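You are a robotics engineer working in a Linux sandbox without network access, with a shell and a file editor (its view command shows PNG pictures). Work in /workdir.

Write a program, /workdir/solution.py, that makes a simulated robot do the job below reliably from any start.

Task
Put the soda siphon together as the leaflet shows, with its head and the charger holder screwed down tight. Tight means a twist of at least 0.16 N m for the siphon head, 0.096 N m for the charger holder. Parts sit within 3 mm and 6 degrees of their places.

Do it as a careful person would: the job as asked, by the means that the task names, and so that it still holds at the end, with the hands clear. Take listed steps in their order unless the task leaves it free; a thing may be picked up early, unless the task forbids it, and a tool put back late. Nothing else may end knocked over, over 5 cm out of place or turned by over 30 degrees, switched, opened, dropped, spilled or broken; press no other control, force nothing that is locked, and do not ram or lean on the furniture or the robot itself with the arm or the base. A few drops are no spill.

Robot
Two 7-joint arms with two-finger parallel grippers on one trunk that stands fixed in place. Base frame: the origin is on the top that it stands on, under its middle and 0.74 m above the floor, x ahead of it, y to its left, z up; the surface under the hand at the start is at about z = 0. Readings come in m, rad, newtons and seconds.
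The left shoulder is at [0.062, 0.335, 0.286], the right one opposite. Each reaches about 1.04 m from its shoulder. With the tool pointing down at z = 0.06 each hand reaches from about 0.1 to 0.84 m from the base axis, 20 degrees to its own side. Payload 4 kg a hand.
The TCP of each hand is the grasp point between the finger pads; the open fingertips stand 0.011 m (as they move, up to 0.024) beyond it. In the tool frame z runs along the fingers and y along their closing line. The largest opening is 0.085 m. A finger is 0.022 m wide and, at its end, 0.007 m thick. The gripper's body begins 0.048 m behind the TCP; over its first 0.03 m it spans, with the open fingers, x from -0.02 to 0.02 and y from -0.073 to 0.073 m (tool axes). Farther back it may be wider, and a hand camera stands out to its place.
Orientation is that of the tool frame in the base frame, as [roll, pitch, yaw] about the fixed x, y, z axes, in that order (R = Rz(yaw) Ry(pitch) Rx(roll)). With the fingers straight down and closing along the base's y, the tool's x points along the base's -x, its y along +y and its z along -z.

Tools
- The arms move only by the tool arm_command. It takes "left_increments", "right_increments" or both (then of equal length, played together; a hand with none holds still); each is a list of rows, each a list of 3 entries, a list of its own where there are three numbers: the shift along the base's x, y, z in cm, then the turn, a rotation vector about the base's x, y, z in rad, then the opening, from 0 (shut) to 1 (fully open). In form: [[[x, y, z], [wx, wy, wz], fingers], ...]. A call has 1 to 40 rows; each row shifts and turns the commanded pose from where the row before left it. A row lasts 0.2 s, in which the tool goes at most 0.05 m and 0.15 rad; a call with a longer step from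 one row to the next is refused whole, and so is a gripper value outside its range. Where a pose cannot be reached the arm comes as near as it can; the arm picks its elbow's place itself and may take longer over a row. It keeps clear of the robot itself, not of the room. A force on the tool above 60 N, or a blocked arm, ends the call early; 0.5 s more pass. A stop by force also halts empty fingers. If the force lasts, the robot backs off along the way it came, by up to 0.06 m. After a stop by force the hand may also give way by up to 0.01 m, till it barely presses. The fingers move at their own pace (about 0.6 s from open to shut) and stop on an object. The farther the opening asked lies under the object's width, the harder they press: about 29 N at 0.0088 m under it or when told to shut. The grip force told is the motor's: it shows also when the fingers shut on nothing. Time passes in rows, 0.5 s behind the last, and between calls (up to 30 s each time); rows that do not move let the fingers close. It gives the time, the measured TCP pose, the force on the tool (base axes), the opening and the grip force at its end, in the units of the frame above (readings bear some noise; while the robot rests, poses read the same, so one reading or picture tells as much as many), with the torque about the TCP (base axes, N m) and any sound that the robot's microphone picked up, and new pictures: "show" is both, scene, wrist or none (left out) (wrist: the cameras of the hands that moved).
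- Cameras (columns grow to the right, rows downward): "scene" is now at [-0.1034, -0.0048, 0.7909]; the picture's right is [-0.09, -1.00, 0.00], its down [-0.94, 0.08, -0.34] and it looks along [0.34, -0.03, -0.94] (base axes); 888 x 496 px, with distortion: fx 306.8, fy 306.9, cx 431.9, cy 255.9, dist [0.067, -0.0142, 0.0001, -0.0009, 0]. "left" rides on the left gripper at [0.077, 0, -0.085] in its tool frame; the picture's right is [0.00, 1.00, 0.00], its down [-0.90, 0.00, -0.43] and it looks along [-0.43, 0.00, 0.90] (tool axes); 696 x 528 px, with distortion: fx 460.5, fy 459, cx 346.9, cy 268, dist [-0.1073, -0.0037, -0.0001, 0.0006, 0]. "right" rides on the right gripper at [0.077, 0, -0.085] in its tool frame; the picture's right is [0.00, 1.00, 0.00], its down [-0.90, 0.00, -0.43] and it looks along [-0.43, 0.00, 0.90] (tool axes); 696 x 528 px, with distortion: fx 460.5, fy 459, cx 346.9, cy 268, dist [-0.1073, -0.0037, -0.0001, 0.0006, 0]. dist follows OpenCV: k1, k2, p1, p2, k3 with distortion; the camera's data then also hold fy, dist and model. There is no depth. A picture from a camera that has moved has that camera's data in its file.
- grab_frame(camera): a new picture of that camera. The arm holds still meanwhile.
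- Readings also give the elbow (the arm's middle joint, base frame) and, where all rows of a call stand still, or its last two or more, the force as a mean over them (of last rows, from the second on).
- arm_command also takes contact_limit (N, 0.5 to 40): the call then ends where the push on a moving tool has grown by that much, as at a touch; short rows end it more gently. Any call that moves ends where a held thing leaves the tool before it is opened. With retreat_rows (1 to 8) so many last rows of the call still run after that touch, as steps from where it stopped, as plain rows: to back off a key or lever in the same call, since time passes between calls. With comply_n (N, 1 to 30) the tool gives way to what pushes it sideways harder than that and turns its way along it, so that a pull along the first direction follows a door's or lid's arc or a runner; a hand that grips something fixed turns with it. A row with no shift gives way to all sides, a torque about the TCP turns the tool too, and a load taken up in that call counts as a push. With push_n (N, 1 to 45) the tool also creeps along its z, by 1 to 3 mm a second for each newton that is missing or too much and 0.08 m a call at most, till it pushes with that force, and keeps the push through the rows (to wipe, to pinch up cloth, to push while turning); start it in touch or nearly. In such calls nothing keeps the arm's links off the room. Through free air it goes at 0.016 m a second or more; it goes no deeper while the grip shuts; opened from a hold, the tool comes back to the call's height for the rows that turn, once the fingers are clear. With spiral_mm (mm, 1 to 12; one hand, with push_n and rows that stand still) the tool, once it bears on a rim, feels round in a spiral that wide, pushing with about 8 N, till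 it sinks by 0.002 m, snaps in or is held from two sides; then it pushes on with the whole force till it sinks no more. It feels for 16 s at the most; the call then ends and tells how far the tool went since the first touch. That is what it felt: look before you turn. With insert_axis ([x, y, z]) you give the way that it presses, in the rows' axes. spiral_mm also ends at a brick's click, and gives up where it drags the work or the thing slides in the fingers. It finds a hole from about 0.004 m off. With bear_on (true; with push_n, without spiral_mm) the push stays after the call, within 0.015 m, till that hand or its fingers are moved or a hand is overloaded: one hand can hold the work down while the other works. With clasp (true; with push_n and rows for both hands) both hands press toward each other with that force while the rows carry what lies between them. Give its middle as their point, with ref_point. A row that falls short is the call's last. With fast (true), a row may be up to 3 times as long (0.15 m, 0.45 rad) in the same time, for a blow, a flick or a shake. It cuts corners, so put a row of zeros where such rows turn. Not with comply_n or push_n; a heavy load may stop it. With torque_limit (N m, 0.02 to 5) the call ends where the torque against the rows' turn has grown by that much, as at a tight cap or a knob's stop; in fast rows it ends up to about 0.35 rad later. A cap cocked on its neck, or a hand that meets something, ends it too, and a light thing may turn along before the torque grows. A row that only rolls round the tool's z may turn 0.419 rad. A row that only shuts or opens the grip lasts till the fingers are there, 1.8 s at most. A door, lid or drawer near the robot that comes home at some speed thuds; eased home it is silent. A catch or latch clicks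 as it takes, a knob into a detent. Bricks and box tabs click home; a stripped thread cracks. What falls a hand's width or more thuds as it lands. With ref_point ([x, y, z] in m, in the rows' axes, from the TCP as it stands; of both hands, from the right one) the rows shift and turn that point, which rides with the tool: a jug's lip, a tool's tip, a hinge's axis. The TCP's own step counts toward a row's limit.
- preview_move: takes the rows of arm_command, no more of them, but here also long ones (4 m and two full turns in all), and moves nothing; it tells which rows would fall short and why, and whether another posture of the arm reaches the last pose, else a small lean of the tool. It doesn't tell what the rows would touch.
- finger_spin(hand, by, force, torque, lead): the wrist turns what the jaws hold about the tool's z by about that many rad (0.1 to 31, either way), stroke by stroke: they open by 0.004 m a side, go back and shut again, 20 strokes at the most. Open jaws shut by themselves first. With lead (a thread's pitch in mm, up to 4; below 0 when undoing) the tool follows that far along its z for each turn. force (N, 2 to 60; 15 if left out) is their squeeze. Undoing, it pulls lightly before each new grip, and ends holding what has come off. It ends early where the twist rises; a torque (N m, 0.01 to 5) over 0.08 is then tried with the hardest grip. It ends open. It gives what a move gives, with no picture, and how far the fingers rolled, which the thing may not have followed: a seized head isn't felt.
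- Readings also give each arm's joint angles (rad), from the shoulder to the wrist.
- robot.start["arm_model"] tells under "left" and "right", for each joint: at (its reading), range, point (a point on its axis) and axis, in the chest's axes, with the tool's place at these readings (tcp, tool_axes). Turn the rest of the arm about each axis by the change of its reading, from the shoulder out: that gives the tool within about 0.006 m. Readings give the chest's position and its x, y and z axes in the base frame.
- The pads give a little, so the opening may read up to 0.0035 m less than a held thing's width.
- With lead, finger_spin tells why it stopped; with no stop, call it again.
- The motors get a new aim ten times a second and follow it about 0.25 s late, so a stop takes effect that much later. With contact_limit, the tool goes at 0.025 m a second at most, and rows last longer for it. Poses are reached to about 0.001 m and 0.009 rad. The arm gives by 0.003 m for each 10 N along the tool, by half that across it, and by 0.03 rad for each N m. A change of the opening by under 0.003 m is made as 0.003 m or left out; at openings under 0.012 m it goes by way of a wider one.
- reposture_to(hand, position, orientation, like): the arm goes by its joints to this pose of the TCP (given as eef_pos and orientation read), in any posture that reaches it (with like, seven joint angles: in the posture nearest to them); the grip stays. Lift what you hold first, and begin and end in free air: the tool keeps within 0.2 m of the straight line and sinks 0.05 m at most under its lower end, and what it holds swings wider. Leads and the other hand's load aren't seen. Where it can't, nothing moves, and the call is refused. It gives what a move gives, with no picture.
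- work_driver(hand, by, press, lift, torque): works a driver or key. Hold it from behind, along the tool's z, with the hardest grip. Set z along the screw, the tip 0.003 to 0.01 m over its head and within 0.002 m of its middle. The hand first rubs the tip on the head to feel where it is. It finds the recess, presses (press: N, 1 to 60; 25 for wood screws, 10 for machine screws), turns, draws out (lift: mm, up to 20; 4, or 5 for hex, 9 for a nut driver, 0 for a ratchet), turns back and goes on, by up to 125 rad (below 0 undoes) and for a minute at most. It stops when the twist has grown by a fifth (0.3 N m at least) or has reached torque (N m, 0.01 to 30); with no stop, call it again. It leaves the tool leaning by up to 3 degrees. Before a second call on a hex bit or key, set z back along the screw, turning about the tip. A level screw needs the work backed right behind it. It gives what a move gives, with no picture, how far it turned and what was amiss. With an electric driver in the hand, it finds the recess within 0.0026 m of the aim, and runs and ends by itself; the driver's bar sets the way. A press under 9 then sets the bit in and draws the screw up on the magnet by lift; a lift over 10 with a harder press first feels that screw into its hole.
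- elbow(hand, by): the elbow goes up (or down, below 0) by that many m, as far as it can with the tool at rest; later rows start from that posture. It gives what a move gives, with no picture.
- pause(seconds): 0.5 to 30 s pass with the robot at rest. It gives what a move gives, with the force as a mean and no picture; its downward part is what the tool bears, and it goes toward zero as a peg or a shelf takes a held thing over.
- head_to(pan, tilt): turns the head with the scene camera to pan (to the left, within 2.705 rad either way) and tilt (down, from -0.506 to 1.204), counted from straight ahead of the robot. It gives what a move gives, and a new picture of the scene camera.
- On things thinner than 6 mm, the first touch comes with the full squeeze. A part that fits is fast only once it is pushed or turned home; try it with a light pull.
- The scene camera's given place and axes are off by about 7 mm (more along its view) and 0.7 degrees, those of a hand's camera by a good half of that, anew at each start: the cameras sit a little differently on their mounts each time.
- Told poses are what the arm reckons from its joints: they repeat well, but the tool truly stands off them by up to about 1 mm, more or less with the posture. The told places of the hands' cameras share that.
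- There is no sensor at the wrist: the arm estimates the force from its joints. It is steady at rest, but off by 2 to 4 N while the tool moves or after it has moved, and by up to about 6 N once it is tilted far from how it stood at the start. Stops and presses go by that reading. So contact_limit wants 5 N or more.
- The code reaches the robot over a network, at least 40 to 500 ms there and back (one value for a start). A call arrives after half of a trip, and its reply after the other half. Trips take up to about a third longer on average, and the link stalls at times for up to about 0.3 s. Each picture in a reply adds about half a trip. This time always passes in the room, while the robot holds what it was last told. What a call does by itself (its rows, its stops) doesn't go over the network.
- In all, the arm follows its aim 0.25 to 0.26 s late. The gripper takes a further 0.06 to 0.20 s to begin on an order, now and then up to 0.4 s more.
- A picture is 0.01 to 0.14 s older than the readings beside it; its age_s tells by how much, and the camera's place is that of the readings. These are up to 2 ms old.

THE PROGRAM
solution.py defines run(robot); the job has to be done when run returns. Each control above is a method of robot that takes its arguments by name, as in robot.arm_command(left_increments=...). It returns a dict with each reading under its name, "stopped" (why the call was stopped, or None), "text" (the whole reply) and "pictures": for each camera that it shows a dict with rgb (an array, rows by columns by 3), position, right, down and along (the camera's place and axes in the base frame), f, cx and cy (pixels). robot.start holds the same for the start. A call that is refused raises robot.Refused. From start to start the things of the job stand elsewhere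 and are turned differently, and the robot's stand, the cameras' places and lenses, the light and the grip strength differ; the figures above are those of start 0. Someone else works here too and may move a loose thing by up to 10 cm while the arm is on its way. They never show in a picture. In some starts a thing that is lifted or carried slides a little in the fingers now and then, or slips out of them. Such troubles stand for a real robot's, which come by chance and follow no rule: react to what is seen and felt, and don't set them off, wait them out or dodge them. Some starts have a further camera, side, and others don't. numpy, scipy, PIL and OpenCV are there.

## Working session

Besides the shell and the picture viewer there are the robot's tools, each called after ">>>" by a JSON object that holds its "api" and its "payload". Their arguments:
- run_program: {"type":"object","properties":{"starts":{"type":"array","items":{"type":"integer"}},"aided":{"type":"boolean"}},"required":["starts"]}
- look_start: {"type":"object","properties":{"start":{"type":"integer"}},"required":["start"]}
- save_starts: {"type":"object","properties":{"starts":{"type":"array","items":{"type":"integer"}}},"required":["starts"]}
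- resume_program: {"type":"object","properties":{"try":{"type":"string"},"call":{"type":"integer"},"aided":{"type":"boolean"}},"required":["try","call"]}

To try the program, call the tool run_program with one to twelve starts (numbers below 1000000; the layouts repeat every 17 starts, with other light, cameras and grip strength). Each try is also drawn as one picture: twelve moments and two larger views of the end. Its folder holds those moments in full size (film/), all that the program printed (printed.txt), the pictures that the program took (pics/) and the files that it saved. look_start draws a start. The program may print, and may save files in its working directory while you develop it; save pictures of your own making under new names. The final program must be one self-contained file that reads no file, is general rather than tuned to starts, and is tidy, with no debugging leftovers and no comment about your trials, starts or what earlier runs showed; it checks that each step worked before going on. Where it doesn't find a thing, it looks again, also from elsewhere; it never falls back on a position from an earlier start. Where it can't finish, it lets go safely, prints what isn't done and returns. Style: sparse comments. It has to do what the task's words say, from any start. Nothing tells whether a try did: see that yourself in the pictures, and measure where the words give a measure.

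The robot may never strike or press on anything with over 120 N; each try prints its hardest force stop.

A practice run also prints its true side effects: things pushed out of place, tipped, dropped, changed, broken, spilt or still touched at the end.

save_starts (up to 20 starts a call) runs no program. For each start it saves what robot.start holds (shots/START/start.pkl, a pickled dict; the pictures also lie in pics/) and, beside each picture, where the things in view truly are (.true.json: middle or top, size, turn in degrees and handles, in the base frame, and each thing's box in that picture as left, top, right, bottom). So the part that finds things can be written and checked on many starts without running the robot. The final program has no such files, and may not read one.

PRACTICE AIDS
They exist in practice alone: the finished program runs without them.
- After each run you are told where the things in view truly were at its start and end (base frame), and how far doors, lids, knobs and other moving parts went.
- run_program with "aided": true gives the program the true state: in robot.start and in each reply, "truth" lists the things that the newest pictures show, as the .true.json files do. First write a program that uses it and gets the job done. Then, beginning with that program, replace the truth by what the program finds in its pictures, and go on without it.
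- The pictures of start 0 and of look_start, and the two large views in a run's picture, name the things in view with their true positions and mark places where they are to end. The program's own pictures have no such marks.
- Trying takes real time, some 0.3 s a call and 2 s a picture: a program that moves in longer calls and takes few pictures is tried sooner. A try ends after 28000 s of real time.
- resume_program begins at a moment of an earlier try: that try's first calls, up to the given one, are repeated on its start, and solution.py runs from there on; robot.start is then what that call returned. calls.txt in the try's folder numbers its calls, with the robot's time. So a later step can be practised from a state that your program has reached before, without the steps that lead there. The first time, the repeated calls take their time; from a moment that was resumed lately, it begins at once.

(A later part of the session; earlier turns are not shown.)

View /workdir/pics/a.png

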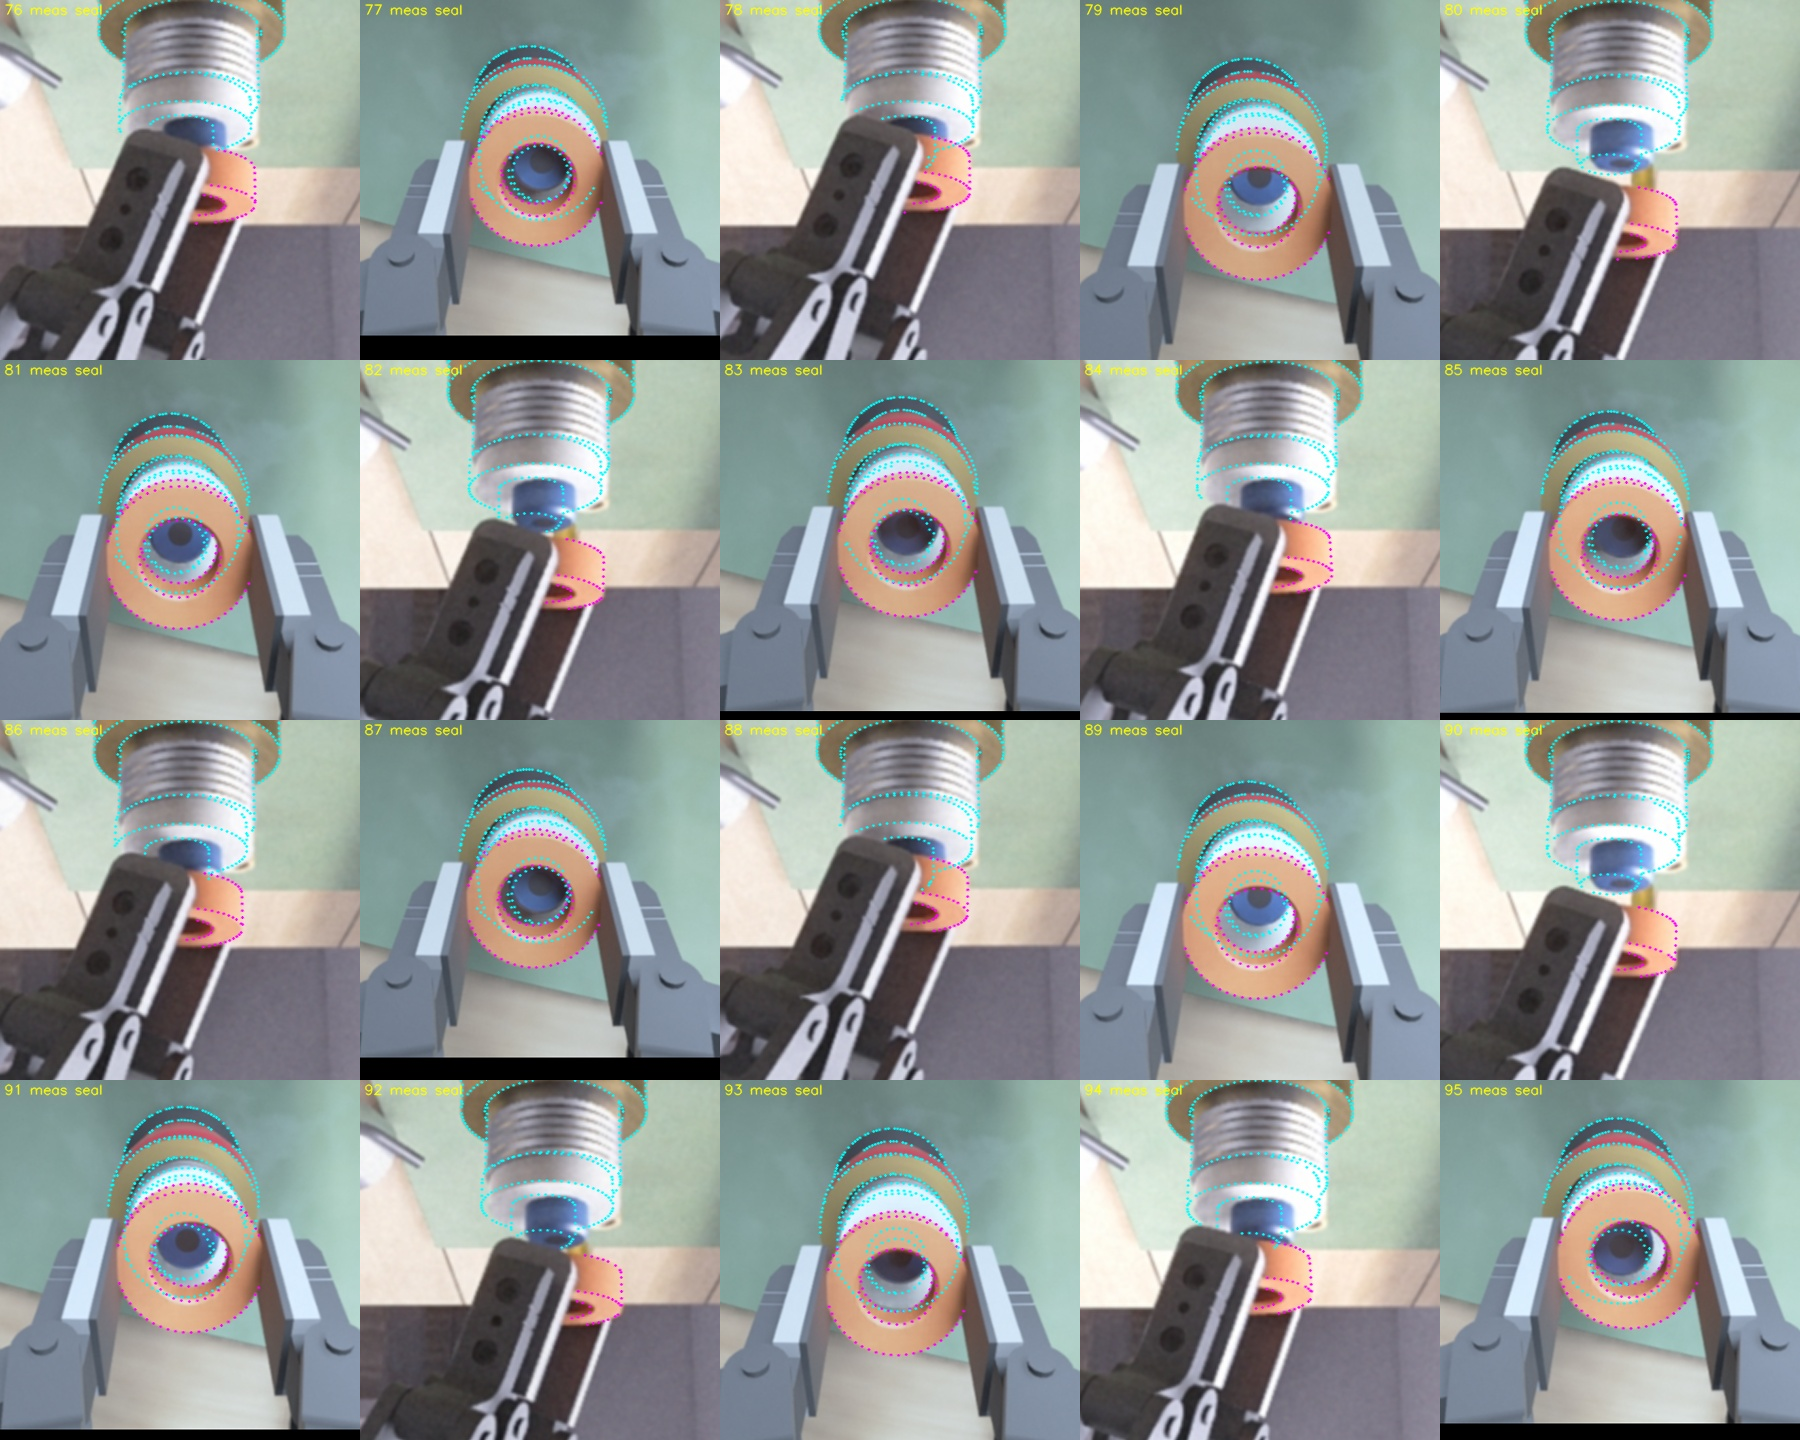

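```bash
cd /workdir; ls; wc -l src/*.py; cat dev/build.sh; cat src/10_base.py src/20_arm.py
```

```text
data
dev
pics
runs
shots
solution.py
src
src_v1
start0
   90 src/10_base.py
   83 src/20_arm.py
  246 src/30_shapes.py
  219 src/40_motion.py
  233 src/50_fit.py
  254 src/60_find.py
   81 src/70_grasp.py
  324 src/80_work.py
  261 src/90_job.py
 1791 total
#!/bin/bash
cd /workdir; cat src/*.py > dev/sol.py
cat dev/sol.py "$@" > solution.py
"""Puts the soda siphon together as its leaflet shows."""
import copy
import heapq
from collections import namedtuple
from contextlib import suppress

import cv2
import numpy as np
from scipy.optimize import linprog
from scipy.spatial.distance import cdist
from scipy.spatial.transform import Rotation

EAST, NORTH, UP = np.eye(3)
HANDS = ('left', 'right')
OTHER = {'left': 'right', 'right': 'left'}


def unit(v):
    v = np.asarray(v, float)
    return v / np.maximum(np.linalg.norm(v, axis=-1, keepdims=True), 1e-12)


def turn(vector):
    return Rotation.from_rotvec(vector).as_matrix()


def rotvec(matrix):
    return Rotation.from_matrix(matrix).as_rotvec()


def heading(angle):
    return np.array([np.cos(angle), np.sin(angle), 0.0])


def angle_between(a, b):
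    return float(np.arccos(np.clip(unit(a) @ unit(b), -1, 1)))


def swing(a, b):
    """The shortest rotation that takes direction a to direction b."""
    normal = np.cross(unit(a), unit(b))
    if np.linalg.norm(normal) < 1e-9:
        normal = frame_about(a)[:, 0]
    return turn(unit(normal) * angle_between(a, b))


def frame_about(z, x=None):
    z = unit(z)
    if x is None:
        x = np.eye(3)[np.argmin(np.abs(z))]
    x = unit(x - z * (z @ x))
    return np.column_stack([x, np.cross(z, x), z])


class Pose:
    def __init__(self, p, R):
        self.p = np.array(p, float)
        self.R = np.array(R, float)

    def __matmul__(self, other):
        return Pose(self.p + self.R @ other.p, self.R @ other.R)

    @property
    def axis(self):
        return self.R[:, 2]

    def inv(self):
        return Pose(-self.R.T @ self.p, self.R.T)

    def map(self, points):
        return np.asarray(points, float) @ self.R.T + self.p

    def unmap(self, points):
        return (np.asarray(points, float) - self.p) @ self.R

    def shifted(self, by):
        return Pose(self.p + by, self.R)

    def along(self, by):
        return Pose(self.p + by * self.axis, self.R)

    def turned(self, R, about):
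        return Pose(about + R @ (self.p - about), R @ self.R)

    def toward(self, other, share):
        return Pose(self.p + share * (other.p - self.p), turn(share * rotvec(other.R @ self.R.T)) @ self.R)

    def spun_like(self, other):
        """Turned about its own axis to agree with another pose."""
        return Pose(self.p, swing(other.axis, self.axis) @ other.R)


# ---------------------------------------------------------------- arm kinematics

def skew(a):
    return np.array([[0, -a[2], a[1]], [a[2], 0, -a[0]], [-a[1], a[0], 0]])


def about_axis(axis, angles):
    k = skew(axis)
    return np.eye(3) + np.sin(angles)[:, None, None] * k + (1 - np.cos(angles))[:, None, None] * (k @ k)


class Arm:
    """Kinematics of one arm, for many postures at once."""
    SWIVELS = np.radians(np.arange(-80, 81, 20))

    def __init__(self, start, hand):
        model = start['arm_model'][hand]
        chest = Pose(start['chest position'], np.array(start['chest axes']).T)
        self.limit = np.array(model['range'])
        self.zero = np.array(model['at'])
        self.point = chest.map(model['point'])
        self.axis = unit(np.array(model['axis']) @ chest.R.T)
        self.tool = Pose(chest.map(model['tcp']), Rotation.from_euler('xyz', start[hand + '_orientation']).as_matrix())
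        points, axes, p, R = self.forward(np.zeros((1, 7)))
        self.zero, self.point, self.axis, self.tool = np.zeros(7), points[0], axes[0], Pose(p[0], R[0])
        self.upper, self.lower, self.reach = np.diff(np.r_[self.point[[1, 3, 5], 2], self.tool.p[2]])

    def forward(self, q):
        n = len(q)
        R, t = np.tile(np.eye(3), (n, 1, 1)), np.zeros((n, 3))
        points, axes = np.empty((n, 7, 3)), np.empty((n, 7, 3))
        for j in range(7):
            points[:, j] = R @ self.point[j] + t
            axes[:, j] = R @ self.axis[j]
            R = R @ about_axis(self.axis[j], q[:, j] - self.zero[j])
            t = points[:, j] - R @ self.point[j]
        return points, axes, R @ self.tool.p + t, R @ self.tool.R

    def pose(self, q):
        _, _, p, R = self.forward(np.array([q]))
        return Pose(p[0], R[0])

    def settle(self, q, goal, steps=3):
        """Least joint motion from postures q to the goal; also tells which of them got there."""
        for step in range(steps + 1):
            points, axes, p, R = self.forward(q)
            miss = np.hstack([goal.p - p, 0.3 * rotvec(goal.R @ R.transpose(0, 2, 1))])
            if step == steps:
                return q, np.linalg.norm(miss, axis=1) < 0.002
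            J = np.concatenate([np.cross(axes, p[:, None] - points), 0.3 * axes], axis=2)
            gram = J.transpose(0, 2, 1) @ J + 2e-5 * np.eye(6)
            q = q + np.clip((J @ np.linalg.solve(gram, miss[..., None]))[..., 0], -0.4, 0.4)

    def slack(self, q):
        return np.minimum(q - self.limit[:, 0], self.limit[:, 1] - q).min(axis=-1)

    def postures(self, goal, slack=0.1):
        """Postures with the elbow up that reach the goal."""
        shoulder = self.point[1]
        span = goal.p - self.reach * goal.axis - shoulder
        length = np.linalg.norm(span)
        foot = (length ** 2 + self.upper ** 2 - self.lower ** 2) / (2 * length)
        if abs(foot) > 0.995 * self.upper:
            return np.empty((0, 7))
        frame = frame_about(span, UP + [1e-3, 0, 0])
        out = np.cos(self.SWIVELS)[:, None] * frame[:, 0] + np.sin(self.SWIVELS)[:, None] * frame[:, 1]
        elbow = np.tile(foot * frame[:, 2] + np.sqrt(self.upper ** 2 - foot ** 2) * out, (4, 1))
        n = len(elbow)
        bends = (np.repeat([1, 1, -1, -1], n // 4), np.ones(n), np.repeat([1, -1, 1, -1], n // 4))
        q, R = np.zeros((n, 7)), np.tile(np.eye(3), (n, 1, 1))
        for j, link, bend in zip((0, 2, 4), (elbow, span - elbow, np.tile(goal.axis, (n, 1))), bends):
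            local = np.einsum('nij,ni->nj', R, unit(link))
            lean = np.cross(self.axis[j + 1], UP)
            side = np.cross(self.axis[j], lean)
            q[:, j] = np.arctan2(bend * (local @ side), bend * (local @ lean))
            q[:, j + 1] = bend * np.arccos(np.clip(local[:, 2], -1, 1))
            R = R @ about_axis(self.axis[j], q[:, j]) @ about_axis(self.axis[j + 1], q[:, j + 1])
        q[:, 6] = rotvec(R.transpose(0, 2, 1) @ goal.R @ self.tool.R.T) @ self.axis[6]
        q, reached = self.settle(q, goal)
        q = (q + np.pi) % (2 * np.pi) - np.pi
        return q[reached & (self.slack(q) > slack)]
```

```bash
cd /workdir; cat src/30_shapes.py src/40_motion.py
```

```text
# ---------------------------------------------------------------- shapes

ORIGIN = Pose(np.zeros(3), np.eye(3))


def box_distance(over):
    return np.linalg.norm(np.maximum(over, 0), axis=-1) + np.minimum(over.max(axis=-1), 0)


class Lathe:
    """A body of revolution. The profile runs up its outside in rows of radius, height (mm) and colour."""

    def __init__(self, profile, rims=True):
        self.rims = rims
        self.corner = np.array([row[:2] for row in profile], float) / 1000
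        self.colour = [row[2] for row in profile]
        self.step = np.roll(self.corner, -1, axis=0) - self.corner
        self.normal = unit(self.step[:, ::-1] * [1, -1])
        self.solid = (self.corner[:, 0] > 0) | (self.step[:, 0] != 0)
        self.outer = np.flatnonzero(self.step[:, 1] > 0)
        self.middle = np.array([0, 0, (self.corner[:, 1].min() + self.corner[:, 1].max()) / 2])
        self.bound = np.linalg.norm(self.corner - self.middle[1:], axis=1).max()

    def distance(self, points):
        r, z = np.hypot(points[:, 0], points[:, 1])[:, None], points[:, 2:]
        low, step = self.corner[self.outer], self.step[self.outer]
        radius = np.maximum(low[:, 0], low[:, 0] + step[:, 0])
        over = np.stack([r - radius, np.abs(z - low[:, 1] - step[:, 1] / 2) - step[:, 1] / 2], axis=-1)
        return box_distance(over).min(axis=1)

    def hides(self, eye, points):
        ray = eye - points
        corner, step = self.corner[self.solid], self.step[self.solid]
        rise = np.where(np.abs(step[:, 1]) < 2e-5, 2e-5, step[:, 1])
        slope = step[:, 0] / rise
        r0 = corner[:, 0] + slope * (points[:, 2:] - corner[:, 1])
        r1 = slope * ray[:, 2:]
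        a = (ray[:, :2] ** 2).sum(axis=1)[:, None] - r1 ** 2
        b = (points[:, :2] * ray[:, :2]).sum(axis=1)[:, None] - r0 * r1
        root = b ** 2 - a * ((points[:, :2] ** 2).sum(axis=1)[:, None] - r0 ** 2)
        t = (-b + np.sqrt(np.abs(root)) * np.array([-1, 1])[:, None, None]) / np.where(a == 0, 1e-15, a)
        share = (points[:, 2:] + t * ray[:, 2:] - corner[:, 1]) / rise
        beyond = 0.0012 / np.linalg.norm(ray, axis=1)[:, None]
        return ((root > 0) & (t > beyond) & (t < 1) & (share >= 0) & (share <= 1)).any(axis=(0, 2))

    def outline(self, eye, spacing):
        points, tangents = [np.empty((0, 3))], [np.empty((0, 3))]
        far, bearing = np.hypot(eye[0], eye[1]) + 1e-9, np.arctan2(eye[1], eye[0])
        for i, (r, z) in enumerate(self.corner):
            before, after = self.normal[i - 1], self.normal[i]
            if r > 0 and self.rims:
                angle = np.linspace(0, 2 * np.pi, max(8, int(2 * np.pi * r / spacing)), endpoint=False)
                view = np.stack([far * np.cos(angle - bearing) - r, np.full(len(angle), eye[2] - z)], axis=1)
                seen = np.stack([view @ before > 0, view @ after > 0])
                sharp = before @ after < 0.75 or self.colour[i] != self.colour[i - 1]
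                angle = angle[seen.any(axis=0) if sharp else seen[0] != seen[1]]
                points.append(np.stack([r * np.cos(angle), r * np.sin(angle), np.full(len(angle), z)], axis=1))
                tangents.append(np.stack([-np.sin(angle), np.cos(angle), 0 * angle], axis=1))
            cosine = (r - after[1] * (eye[2] - z) / after[0]) / far if after[0] > 0.05 else 2
            if abs(cosine) < 1:
                n = max(1, round(np.linalg.norm(self.step[i]) / spacing))
                for angle in bearing + np.arccos(cosine) * np.array([-1, 1]):
                    plane = np.array([heading(angle), UP])
                    points.append((self.corner[i] + np.outer((np.arange(n) + 0.5) / n, self.step[i])) @ plane)
                    tangents.append(np.tile(unit(self.step[i] @ plane), (n, 1)))
        return np.vstack(points), np.vstack(tangents)

    def surface(self, spacing):
        points, normals, colours = [], [], []
        for i in np.flatnonzero(self.solid):
            n = max(1, round(np.linalg.norm(self.step[i]) / spacing))
            for r, z in self.corner[i] + np.outer((np.arange(n) + 0.5) / n, self.step[i]):
                for angle in np.linspace(0, 2 * np.pi, max(4, int(2 * np.pi * r / spacing)), endpoint=False):
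                    points.append(r * heading(angle) + z * UP)
                    normals.append(self.normal[i, 0] * heading(angle) + self.normal[i, 1] * UP)
                    colours.append(self.colour[i])
        return np.array(points), np.array(normals), np.array(colours)


class Block:
    def __init__(self, low, high):
        low, high = np.array(low, float), np.array(high, float)
        self.middle, self.half = (low + high) / 2, np.abs(high - low) / 2
        self.bound = np.linalg.norm(self.half)

    def distance(self, points):
        return box_distance(np.abs(points - self.middle) - self.half)

    def hides(self, eye, points):
        ray = eye - points + 1e-12
        t = (self.middle - points + self.half * np.array([-1, 1])[:, None, None]) / ray
        enter, leave = t.min(axis=0).max(axis=1), t.max(axis=0).min(axis=1)
        return (enter < leave) & (leave < 1) & (leave * np.linalg.norm(ray, axis=1) > 0.0012)


class Balls:
    def __init__(self, balls):
        self.centres, self.radii = balls[:, :3], balls[:, 3]
        self.middle = self.centres.mean(axis=0)
        self.bound = (np.linalg.norm(self.centres - self.middle, axis=1) + self.radii).max()

    def distance(self, points):
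        return (cdist(points, self.centres) - self.radii).min(axis=1)


class Shape:
    """Lathes and blocks, each with its pose."""

    def __init__(self, *pieces):
        self.pieces = [piece if isinstance(piece, tuple) else (piece, ORIGIN) for piece in pieces]

    def at(self, pose):
        return Shape(*[(piece, pose @ place) for piece, place in self.pieces])

    def __add__(self, other):
        return Shape(*self.pieces, *other.pieces)

    def distance(self, points, limit=0.15):
        flat = points.reshape(-1, 3)
        best = np.full(len(flat), limit)
        for piece, place in self.pieces:
            near = ((flat - place.map(piece.middle)) ** 2).sum(axis=1) < (piece.bound + limit) ** 2
            if near.any():
                best[near] = np.minimum(best[near], piece.distance(place.unmap(flat[near])))
        return best.reshape(points.shape[:-1])

    def hides(self, eye, points):
        hidden = np.zeros(len(points), bool)
        ray = unit(points - eye)
        for piece, place in self.pieces:
            to = place.map(piece.middle) - eye
            near = ~hidden & (to @ to - (ray @ to) ** 2 < piece.bound ** 2)
            if near.any():
                hidden[near] = piece.hides(place.unmap(eye), place.unmap(points[near]))
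        return hidden

    def outline(self, eye, spacing):
        """Points on the edges and silhouettes that can be seen from the eye, and their directions."""
        found = [(piece.outline(place.unmap(eye), spacing), place) for piece, place in self.pieces]
        points = np.vstack([place.map(p) for (p, _), place in found])
        tangents = np.vstack([t @ place.R.T for (_, t), place in found])
        seen = ~self.hides(eye, points) & (np.abs((unit(points - eye) * tangents).sum(axis=1)) < 0.95)
        return points[seen], tangents[seen]

    def surface(self, spacing):
        found = [(piece.surface(spacing), place) for piece, place in self.pieces]
        return (np.vstack([place.map(s[0]) for s, place in found]), np.vstack([s[1] @ place.R.T for s, place in found]),
                np.concatenate([s[2] for s, _ in found]))


def rod(a, b, radius, colour='dark'):
    """A cylinder between two points; all in mm."""
    a, b = np.array(a, float), np.array(b, float)
    length = np.linalg.norm(b - a)
    profile = [(0, 0, colour), (radius, 0, colour), (radius, length, colour), (0, length, colour)]
    return Lathe(profile, rims=False), Pose(a / 1000, frame_about(b - a))


def bent_rod(radius, colour, *corners):
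    return [rod((a[0], 0, a[1]), (b[0], 0, b[1]), radius, colour) for a, b in zip(corners, corners[1:])]


def painted(colour, *corners):
    return [(r, z, colour) for r, z in corners]


class Kind:
    """A kind of part: its telling colour, its shape, and the band (from, to, in mm) by which it is held."""

    def __init__(self, name, colour, band, profile, extras=()):
        self.name, self.colour, self.band = name, colour, np.array(band) / 1000
        self.body = Lathe(profile)
        self.shape = Shape(self.body, *extras)
        self.radius, self.height = self.body.corner.max(axis=0)
        self.skin = self.shape.surface(0.004)
        self.hull = self.shape.surface(0.009)[0]
        rims = [r * heading(a) + z * UP for r, z in self.body.corner for a in np.arange(24) * np.pi / 12]
        self.hull = np.vstack([self.hull[self.shape.distance(self.hull) > -0.002], rims])
        self.ring = self.height < self.radius
        tips = np.radians(np.arange(80, 100, 0.5))
        tip = min(tips, key=lambda a: ((self.body.corner - self.body.middle[1:]) @ [np.sin(a), -np.cos(a)]).max())
        self.lying = [turn([tip, 0, 0]) @ turn(roll * UP) for roll in ((-0.36, np.pi + 0.36) if extras else (0,))]
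        self.rests = [turn(a * UP) for a in (np.radians(np.arange(0, 360, 20)) if extras else (0,))]
        self.rests += [turn(a * UP) @ R for a in np.radians(np.arange(0, 360, 12)) for R in self.lying if not self.ring or a < np.pi]
        if self.radius < self.height < 0.063:
            self.rests.append(turn([np.pi, 0, 0]))

    def width_at(self, height):
        outside = self.body.corner[self.body.outer]
        return 2 * outside[outside[:, 1] < height][-1, 0]


BOTTLE = Kind('bottle', 'red', (142, 162),
              painted('dark', (0, 0), (38, 0), (38, 4.7)) + painted('red', (30, 12), (29.9, 122), (27, 130))
              + painted('steel', (19.35, 130), (19.35, 162), (15, 162), (15, 10), (0, 10)))
COLLAR = Kind('collar', 'brass', (0, 11), painted('brass', (20.2, 0), (27, 0), (27, 11), (20.2, 11)))
SLEEVE = Kind('sleeve', 'white', (42, 50),
              painted('white', (5.85, 0), (12.3, 0), (14.4, 3.9), (14.4, 42), (18.6, 42), (18.6, 50), (5.85, 50)))
TUBE = Kind('tube', 'blue', (154, 164), painted('blue', (0, 0), (4, 0), (5.1, 3), (5.1, 154), (9, 154), (9, 162), (7.9, 164), (0, 164)))
SEAL = Kind('seal', 'orange', (0, 10), painted('orange', (9.85, 0), (18.1, 0), (18.1, 10), (9.85, 10)))
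HEAD = Kind('head', 'brass', (54, 78),
            painted('steel', (20.7, 0), (26.1, 0), (26.1, 45.5), (20.9, 50.4))
            + painted('brass', (13.4, 50.4), (13.4, 78), (9.5, 78), (9.5, 52), (0, 52)) + painted('steel', (0, 42), (20.7, 42)),
            bent_rod(4.6, 'steel', (24, 41.3), (42.5, 41.3), (49.5, 37.6), (59.3, 16))
            + bent_rod(3.9, 'dark', (-23, 43.3), (-37, 43.3), (-42.2, 39.4), (-54.2, 8.6)))
CHARGER = Kind('charger', 'brass', (40, 58),
               painted('brass', (0, 0), (4.35, 0), (4.35, 8.4), (8.85, 19.7), (8.85, 56.5), (8, 60.1), (4.6, 64), (0, 65)))
HOLDER = Kind('holder', 'dark', (33, 57), painted('dark', (14.4, 0), (17.6, 0), (17.6, 57.1), (12.8, 62), (0, 62), (0, 58), (14.4, 58)))
KINDS = (BOTTLE, COLLAR, SLEEVE, TUBE, SEAL, HEAD, CHARGER, HOLDER)
# The room that the spout and the lever need as the head turns on the bottle.
SWEEP = Shape(Lathe(painted('dark', (0, 150), (59, 150), (65, 158), (65, 205), (0, 205))))

SPAN = 0.085
MOUNT = Pose([0.07685, 0, -0.08455], np.array([[0, 1, 0], [-0.9025, 0, -0.4307], [-0.4307, 0, 0.9025]]).T)


def fingertip(opening):
    """How far the fingertips stand beyond the TCP."""
    return np.sqrt(0.0571 ** 2 - (opening / 2 - 0.0059) ** 2) - 0.0329


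def hand_balls(opening):
    """The hand as balls (x, y, z, radius) in the tool frame."""
    y, tip = opening / 2, fingertip(opening)
    finger = [(x, y + out, tip - back, 0) for x in (-0.011, 0, 0.011) for out in (0, 0.007) for back in (0, 0.01, 0.022)]
    finger += [(0, y + 0.008, tip - 0.025, 0.008), (0, y + 0.012, tip - 0.044, 0.012), (0, 0.036 + y / 2, -0.048, 0.016),
               (0, 0.054, -0.072, 0.02), (0, 0.022, -0.066, 0.021), (0.066, 0.028, -0.163, 0.025)]
    body = [(0, 0, -0.068, 0.021), (0, 0, -0.105, 0.04), (0, 0, -0.14, 0.042), (0, 0, -0.18, 0.043),
            (0.083, 0, -0.098, 0.023), (0.055, 0, -0.112, 0.014), (0.066, 0, -0.163, 0.025), (-0.043, 0, -0.1, 0.024)]
    finger = np.array(finger)
    return np.vstack([finger, finger * [1, -1, 1, 1], body])


HAND_BULK = hand_balls(SPAN)[hand_balls(SPAN)[:, 3] > 0.015]
TABLE = Block((-2, -2, -0.2), (2, 2, 0))
POST = Shape(rod((0, 0, 0), (0, 0, 55), 53), rod((0, 0, 100), (-175, 0, 790), 20),
             Block((-0.09, -0.034, 0.085), (0.08, 0.03, 0.104)), Block((-0.04, -0.035, 0), (0.04, 0.035, 0.09)),
             Block((-0.19, -0.05, 0.75), (-0.08, 0.05, 0.85)))
BOARD = Block((-0.16, -0.4, 0), (0.16, 0.4, 0.009))
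BOARD_TOP = 0.009
# The two wooden stands, and the walls, window sill and leaflet, in the frame of the work board.
STANDS = Shape(rod((-20, 260, 0), (-20, 260, 69), 11), rod((-20, -260, 0), (-20, -260, 40), 14.5))
SURROUNDS = Shape(Block((0.36, -2, 0), (1, 2, 2)), Block((-2, 0.595, 0), (2, 1, 2)),
                  Block((0.3, -2, 0.25), (1, 2, 2)), Block((0.165, -0.63, 0), (0.4, -0.04, 0.275)))


# ---------------------------------------------------------------- motion

Plan = namedtuple('Plan', 'cost hand way grasp posture', defaults=(None, None))


class Setback(Exception):
    """A step did not work; it can be tried again after a new look."""


class Blocked(Setback):
    """An arm has no way to its goal."""


def link_balls(points):
    """Balls along the links of many postures: upper arm first, then forearm and wrist."""
    runs = [(1, 3, 8, 0.055), (3, 5, 6, 0.05), (5, 6, 3, 0.048)]
    centres = [points[:, a] + (points[:, b] - points[:, a]) * i / n for a, b, n, _ in runs for i in range(n)]
    radii = np.concatenate([np.full(n, r) for _, _, n, r in runs])
    radii[[0, 8, 14]] = 0.07, 0.068, 0.058
    return np.stack(centres, axis=1), radii


class Body:
    """Moves the two arms clear of the things in the room."""
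    PARK = np.array([0, 0.1, 0, 1.1, 0, 1.9])

    def __init__(self, robot):
        self.robot = robot
        self.reading = dict(robot.start)
        self.arm = {hand: Arm(robot.start, hand) for hand in HANDS}
        self.aim = {hand: self.pose(hand) for hand in HANDS}
        self.asked = {hand: SPAN for hand in HANDS}
        self.load = {hand: np.empty((0, 3)) for hand in HANDS}
        bases = [rod(np.r_[arm.point[0, :2], 0] * 1000, np.r_[arm.point[0, :2], 0.25] * 1000, 50) for arm in self.arm.values()]
        self.frame = POST + Shape(*bases)
        self.random = np.random.default_rng(0)

    def pose(self, hand):
        return Pose(self.reading[hand + '_eef_pos'], Rotation.from_euler('xyz', self.reading[hand + '_orientation']).as_matrix())

    def joints(self, hand):
        return np.array(self.reading[hand + '_joint angles'])

    def opening(self, hand):
        return self.reading[hand + '_opening']

    def force(self, hand):
        return np.array(self.reading[hand + '_contact_force'])

    def call(self, name, **arguments):
        reply = getattr(self.robot, name)(**arguments)
        self.reading.update(reply)
        return reply

    def balls(self, hand, opening=None):
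        load = self.load[hand]
        return np.vstack([hand_balls(self.opening(hand) if opening is None else opening), np.c_[load, np.zeros(len(load))]])

    def parked(self, hand):
        return np.r_[self.PARK, self.joints(hand)[6]]

    def standing(self, hand, q):
        """The balls that an arm fills in a posture."""
        centres, radii = link_balls(self.arm[hand].forward(q[None])[0])
        balls = hand_balls(self.opening(hand))
        return np.vstack([np.c_[centres[0], radii], np.c_[self.arm[hand].pose(q).map(balls[:, :3]), balls[:, 3]]])

    def taken(self, hand, q, poses):
        """The room that an arm takes up on its way from a posture through some poses."""
        postures = [q]
        for pose in poses:
            postures.append(self.arm[hand].settle(postures[-1][None], pose, steps=6)[0][0])
        return Shape(Balls(np.vstack([self.standing(hand, q) for q in postures])))

    def screen(self, hand):
        """An arm as a shape that blocks the view."""
        points = 1000 * np.vstack([self.arm[hand].forward(self.joints(hand)[None])[0][0, [1, 3, 5]], self.pose(hand).along(-0.05).p])
        return Shape(*[rod(a, b, radius) for a, b, radius in zip(points, points[1:], (50, 46, 40))])

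    def gaps(self, hand, postures, room, balls=None, other=None):
        """For each posture the arm's least clearance. The hand is kept from the room only if its balls are given."""
        points, _, p, R = self.arm[hand].forward(postures)
        centres, radii = link_balls(points)
        upper, upper_radii = centres[:, :7], radii[:7]
        exposed = slice(3, len(radii) if balls is None else None)
        balls = HAND_BULK if balls is None else balls
        centres = np.concatenate([centres, balls[:, :3] @ R.transpose(0, 2, 1) + p[:, None]], axis=1)
        radii = np.r_[radii, balls[:, 3]]
        gap = (room.distance(centres[:, exposed]) - radii[exposed]).min(axis=1)
        ends, end_radii = centres[:, 14:, None], radii[14:, None]
        gap = np.minimum(gap, (np.linalg.norm(ends - upper[:, None], axis=-1) - end_radii - upper_radii).min(axis=(1, 2)))
        other = self.standing(OTHER[hand], self.joints(OTHER[hand]) if other is None else other)
        other = other[other[:, 3] > 0]
        apart = np.linalg.norm(centres[:, :, None] - other[:, :3], axis=-1) - radii[:, None] - other[:, 3]
        return np.minimum(gap, apart.min(axis=(1, 2)))

    def strain(self, hand, postures):
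        """How awkward each posture is, counting the way there."""
        arm = self.arm[hand]
        points = arm.forward(postures)[0]
        way = np.abs(postures - self.joints(hand))
        tight = np.maximum(0.45 - arm.slack(postures), 0)
        crossing = np.maximum(-0.05 - points[:, 5, 1] * np.sign(arm.point[0, 1]), 0)
        return (0.1 * way.sum(axis=1) + 0.25 * way[:, :3].max(axis=1) + 4 * (0.7 - points[:, 3, 2]) + 8 * tight ** 2
                + 0.5 * (postures[:, 5] < 0) + 5 * crossing)

    def follow(self, hand, poses, room, start=None, other=None, margin=0.012):
        """The easiest posture at the first pose from which the arm can go through them all, and its strain."""
        arm = self.arm[hand]
        first = arm.postures(poses[0]) if start is None else start[None]
        q, cost = first, np.zeros(len(first))
        for pose in poses:
            if not len(q):
                return None, np.inf
            q, reached = arm.settle(q, pose)
            gap = self.gaps(hand, q, room, other=other)
            keep = reached & (arm.slack(q) > 0.07) & (gap > margin)
            cost = np.maximum(cost, self.strain(hand, q) + 20 * np.maximum(0.05 - gap, 0))
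            first, q, cost = first[keep], q[keep], cost[keep]
        return (first[cost.argmin()], cost.min()) if len(q) else (None, np.inf)

    def choose(self, plans, room, alone=True):
        """The best plan that its arm can follow, with its first posture; alone means with the other arm parked."""
        waiting, best = [(plan.cost, i, False) for i, plan in enumerate(plans)], None
        heapq.heapify(waiting)
        while waiting and (best is None or waiting[0][0] < best.cost - 0.1):
            _, i, reachable = heapq.heappop(waiting)
            cost, hand, way, _, _ = plans[i]
            if reachable:
                q, strain = self.follow(hand, way, room, other=self.parked(OTHER[hand]) if alone else None)
                if cost + strain < (best.cost if best else np.inf):
                    best = plans[i]._replace(cost=cost + strain, posture=q)
            elif len(postures := self.arm[hand].postures(way[-1])):
                heapq.heappush(waiting, (cost + self.strain(hand, postures).min(), i, True))
        return best

    def line(self, hand, goal, opening=None, step=0.035, rest=0, **options):
        """Moves the tool straight to the goal. Returns why it stopped early, if it did."""
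        if opening is not None:
            self.asked[hand] = float(np.clip(opening, 0, SPAN))
        shift, spin = goal.p - self.aim[hand].p, rotvec(goal.R @ self.aim[hand].R.T)
        n = int(np.clip(np.ceil(max(np.linalg.norm(shift) / step, np.linalg.norm(spin) / 0.12)), 1, 40 - rest))
        grip = self.asked[hand] / SPAN
        rows = [[list(100 * shift / n), list(spin / n), grip]] * n + [[[0, 0, 0], [0, 0, 0], grip]] * rest
        stopped = self.call('arm_command', **{hand + '_increments': rows}, **options)['stopped']
        short = np.linalg.norm(self.pose(hand).p - goal.p) > 0.008 and np.linalg.norm(self.force(hand)) < 10
        self.aim[hand] = self.pose(hand) if stopped or short else goal
        return stopped or ('fell short' if short else None)

    def grip(self, hand, opening):
        self.line(hand, self.aim[hand], opening)
        return self.opening(hand)

    def passable(self, hand, a, b, room, balls, margin):
        n = int(np.abs(b - a).max() / 0.05) + 2
        way = a + np.linspace(0, 1, n)[:, None] * (b - a)
        gap = self.gaps(hand, way, room, balls)
        p = self.arm[hand].forward(way)[2]
        away = np.minimum(np.linalg.norm(p - p[0], axis=1) * 0.2 + gap[0], np.linalg.norm(p - p[-1], axis=1) * 0.2 + gap[-1])
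        return bool((gap > np.minimum(margin, away - 0.003)).all())

    def route(self, hand, goal, room):
        """Postures to pass on the way to the goal, by the shortest clear way through a few raised ones."""
        arm, start, balls = self.arm[hand], self.joints(hand), self.balls(hand)
        if self.passable(hand, start, goal, room, balls, 0.03):
            return [goal]
        nodes = [start, goal]
        for q in (start, goal, (start + goal) / 2):
            pose = arm.pose(q)
            for shift in (0.08 * UP, 0.2 * UP, -0.07 * pose.axis, [0.1, 0, 0.1], [0.15, -0.5 * pose.p[1], 0.4 - pose.p[2]]):
                raised, reached = arm.settle(q[None], pose.shifted(shift), steps=6)
                if reached[0] and arm.slack(raised[0]) > 0.05:
                    nodes.append(raised[0])
            nodes += [np.r_[self.PARK, q[6]], np.r_[self.PARK[:4], q[4:]], np.r_[q[0], 0.1, q[2], 1.1, q[4:]]]
        for margin, extra in ((0.03, 0), (0.02, 30), (0.012, 60), (0.008, 120)):
            around = np.array(nodes)[self.random.integers(len(nodes), size=extra)]
            nodes = np.vstack([nodes, around + self.random.normal(size=(extra, 7)) * [0.35, 0.25, 0.35, 0.25, 0.5, 0.4, 0.5]])
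            nodes = np.vstack([nodes[:2], nodes[2:][(self.gaps(hand, nodes[2:], room, balls) > 0.02) & (arm.slack(nodes[2:]) > 0.05)]])
            length = np.abs(nodes[:, None] - nodes).max(axis=2) + 0.3
            ways, done = [(0.0, [0])], set()
            while ways:
                ways.sort(key=lambda way: way[0] + length[way[1][-1], 1] * (way[1][-1] != 1))
                cost, way = ways.pop(0)
                if way[-1] in done or (len(way) > 1 and not self.passable(hand, nodes[way[-2]], nodes[way[-1]], room, balls, margin)):
                    continue
                if way[-1] == 1:
                    return list(nodes[way[1:]])
                done.add(way[-1])
                ways += [(cost + length[way[-1], i], way + [i]) for i in range(len(nodes)) if i not in done]
        raise Blocked(f'no clear way for the {hand} arm')

    def swing_to(self, hand, q, depth=0):
        """Goes by the joints, in stages that keep the tool near a straight line."""
        arm, start = self.arm[hand], self.joints(hand)
        share = np.linspace(0, 1, 9)[:, None]
        p = arm.forward(start + share * (q - start))[2]
        bent = np.linalg.norm(p - p[0] - share * (p[-1] - p[0]), axis=1).max() > 0.15
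        if not bent and p[:, 2].min() > min(p[0, 2], p[-1, 2]) - 0.035:
            goal = arm.pose(q)
            try:
                reply = self.call('reposture_to', hand=hand, position=list(goal.p), like=list(q),
                                  orientation=list(Rotation.from_matrix(goal.R).as_euler('xyz')))
                self.aim[hand] = self.pose(hand) if reply['stopped'] else goal
                if reply['stopped']:
                    raise Setback(reply['stopped'])
                return
            except self.robot.Refused:
                pass
        if depth == 3:
            raise Blocked(f'the {hand} arm finds no way')
        self.swing_to(hand, (start + q) / 2, depth + 1)
        self.swing_to(hand, q, depth + 1)

    def travel(self, hand, q, room):
        if np.abs(q - self.joints(hand)).max() > 0.01:
            for via in self.route(hand, q, room):
                self.swing_to(hand, via)
```

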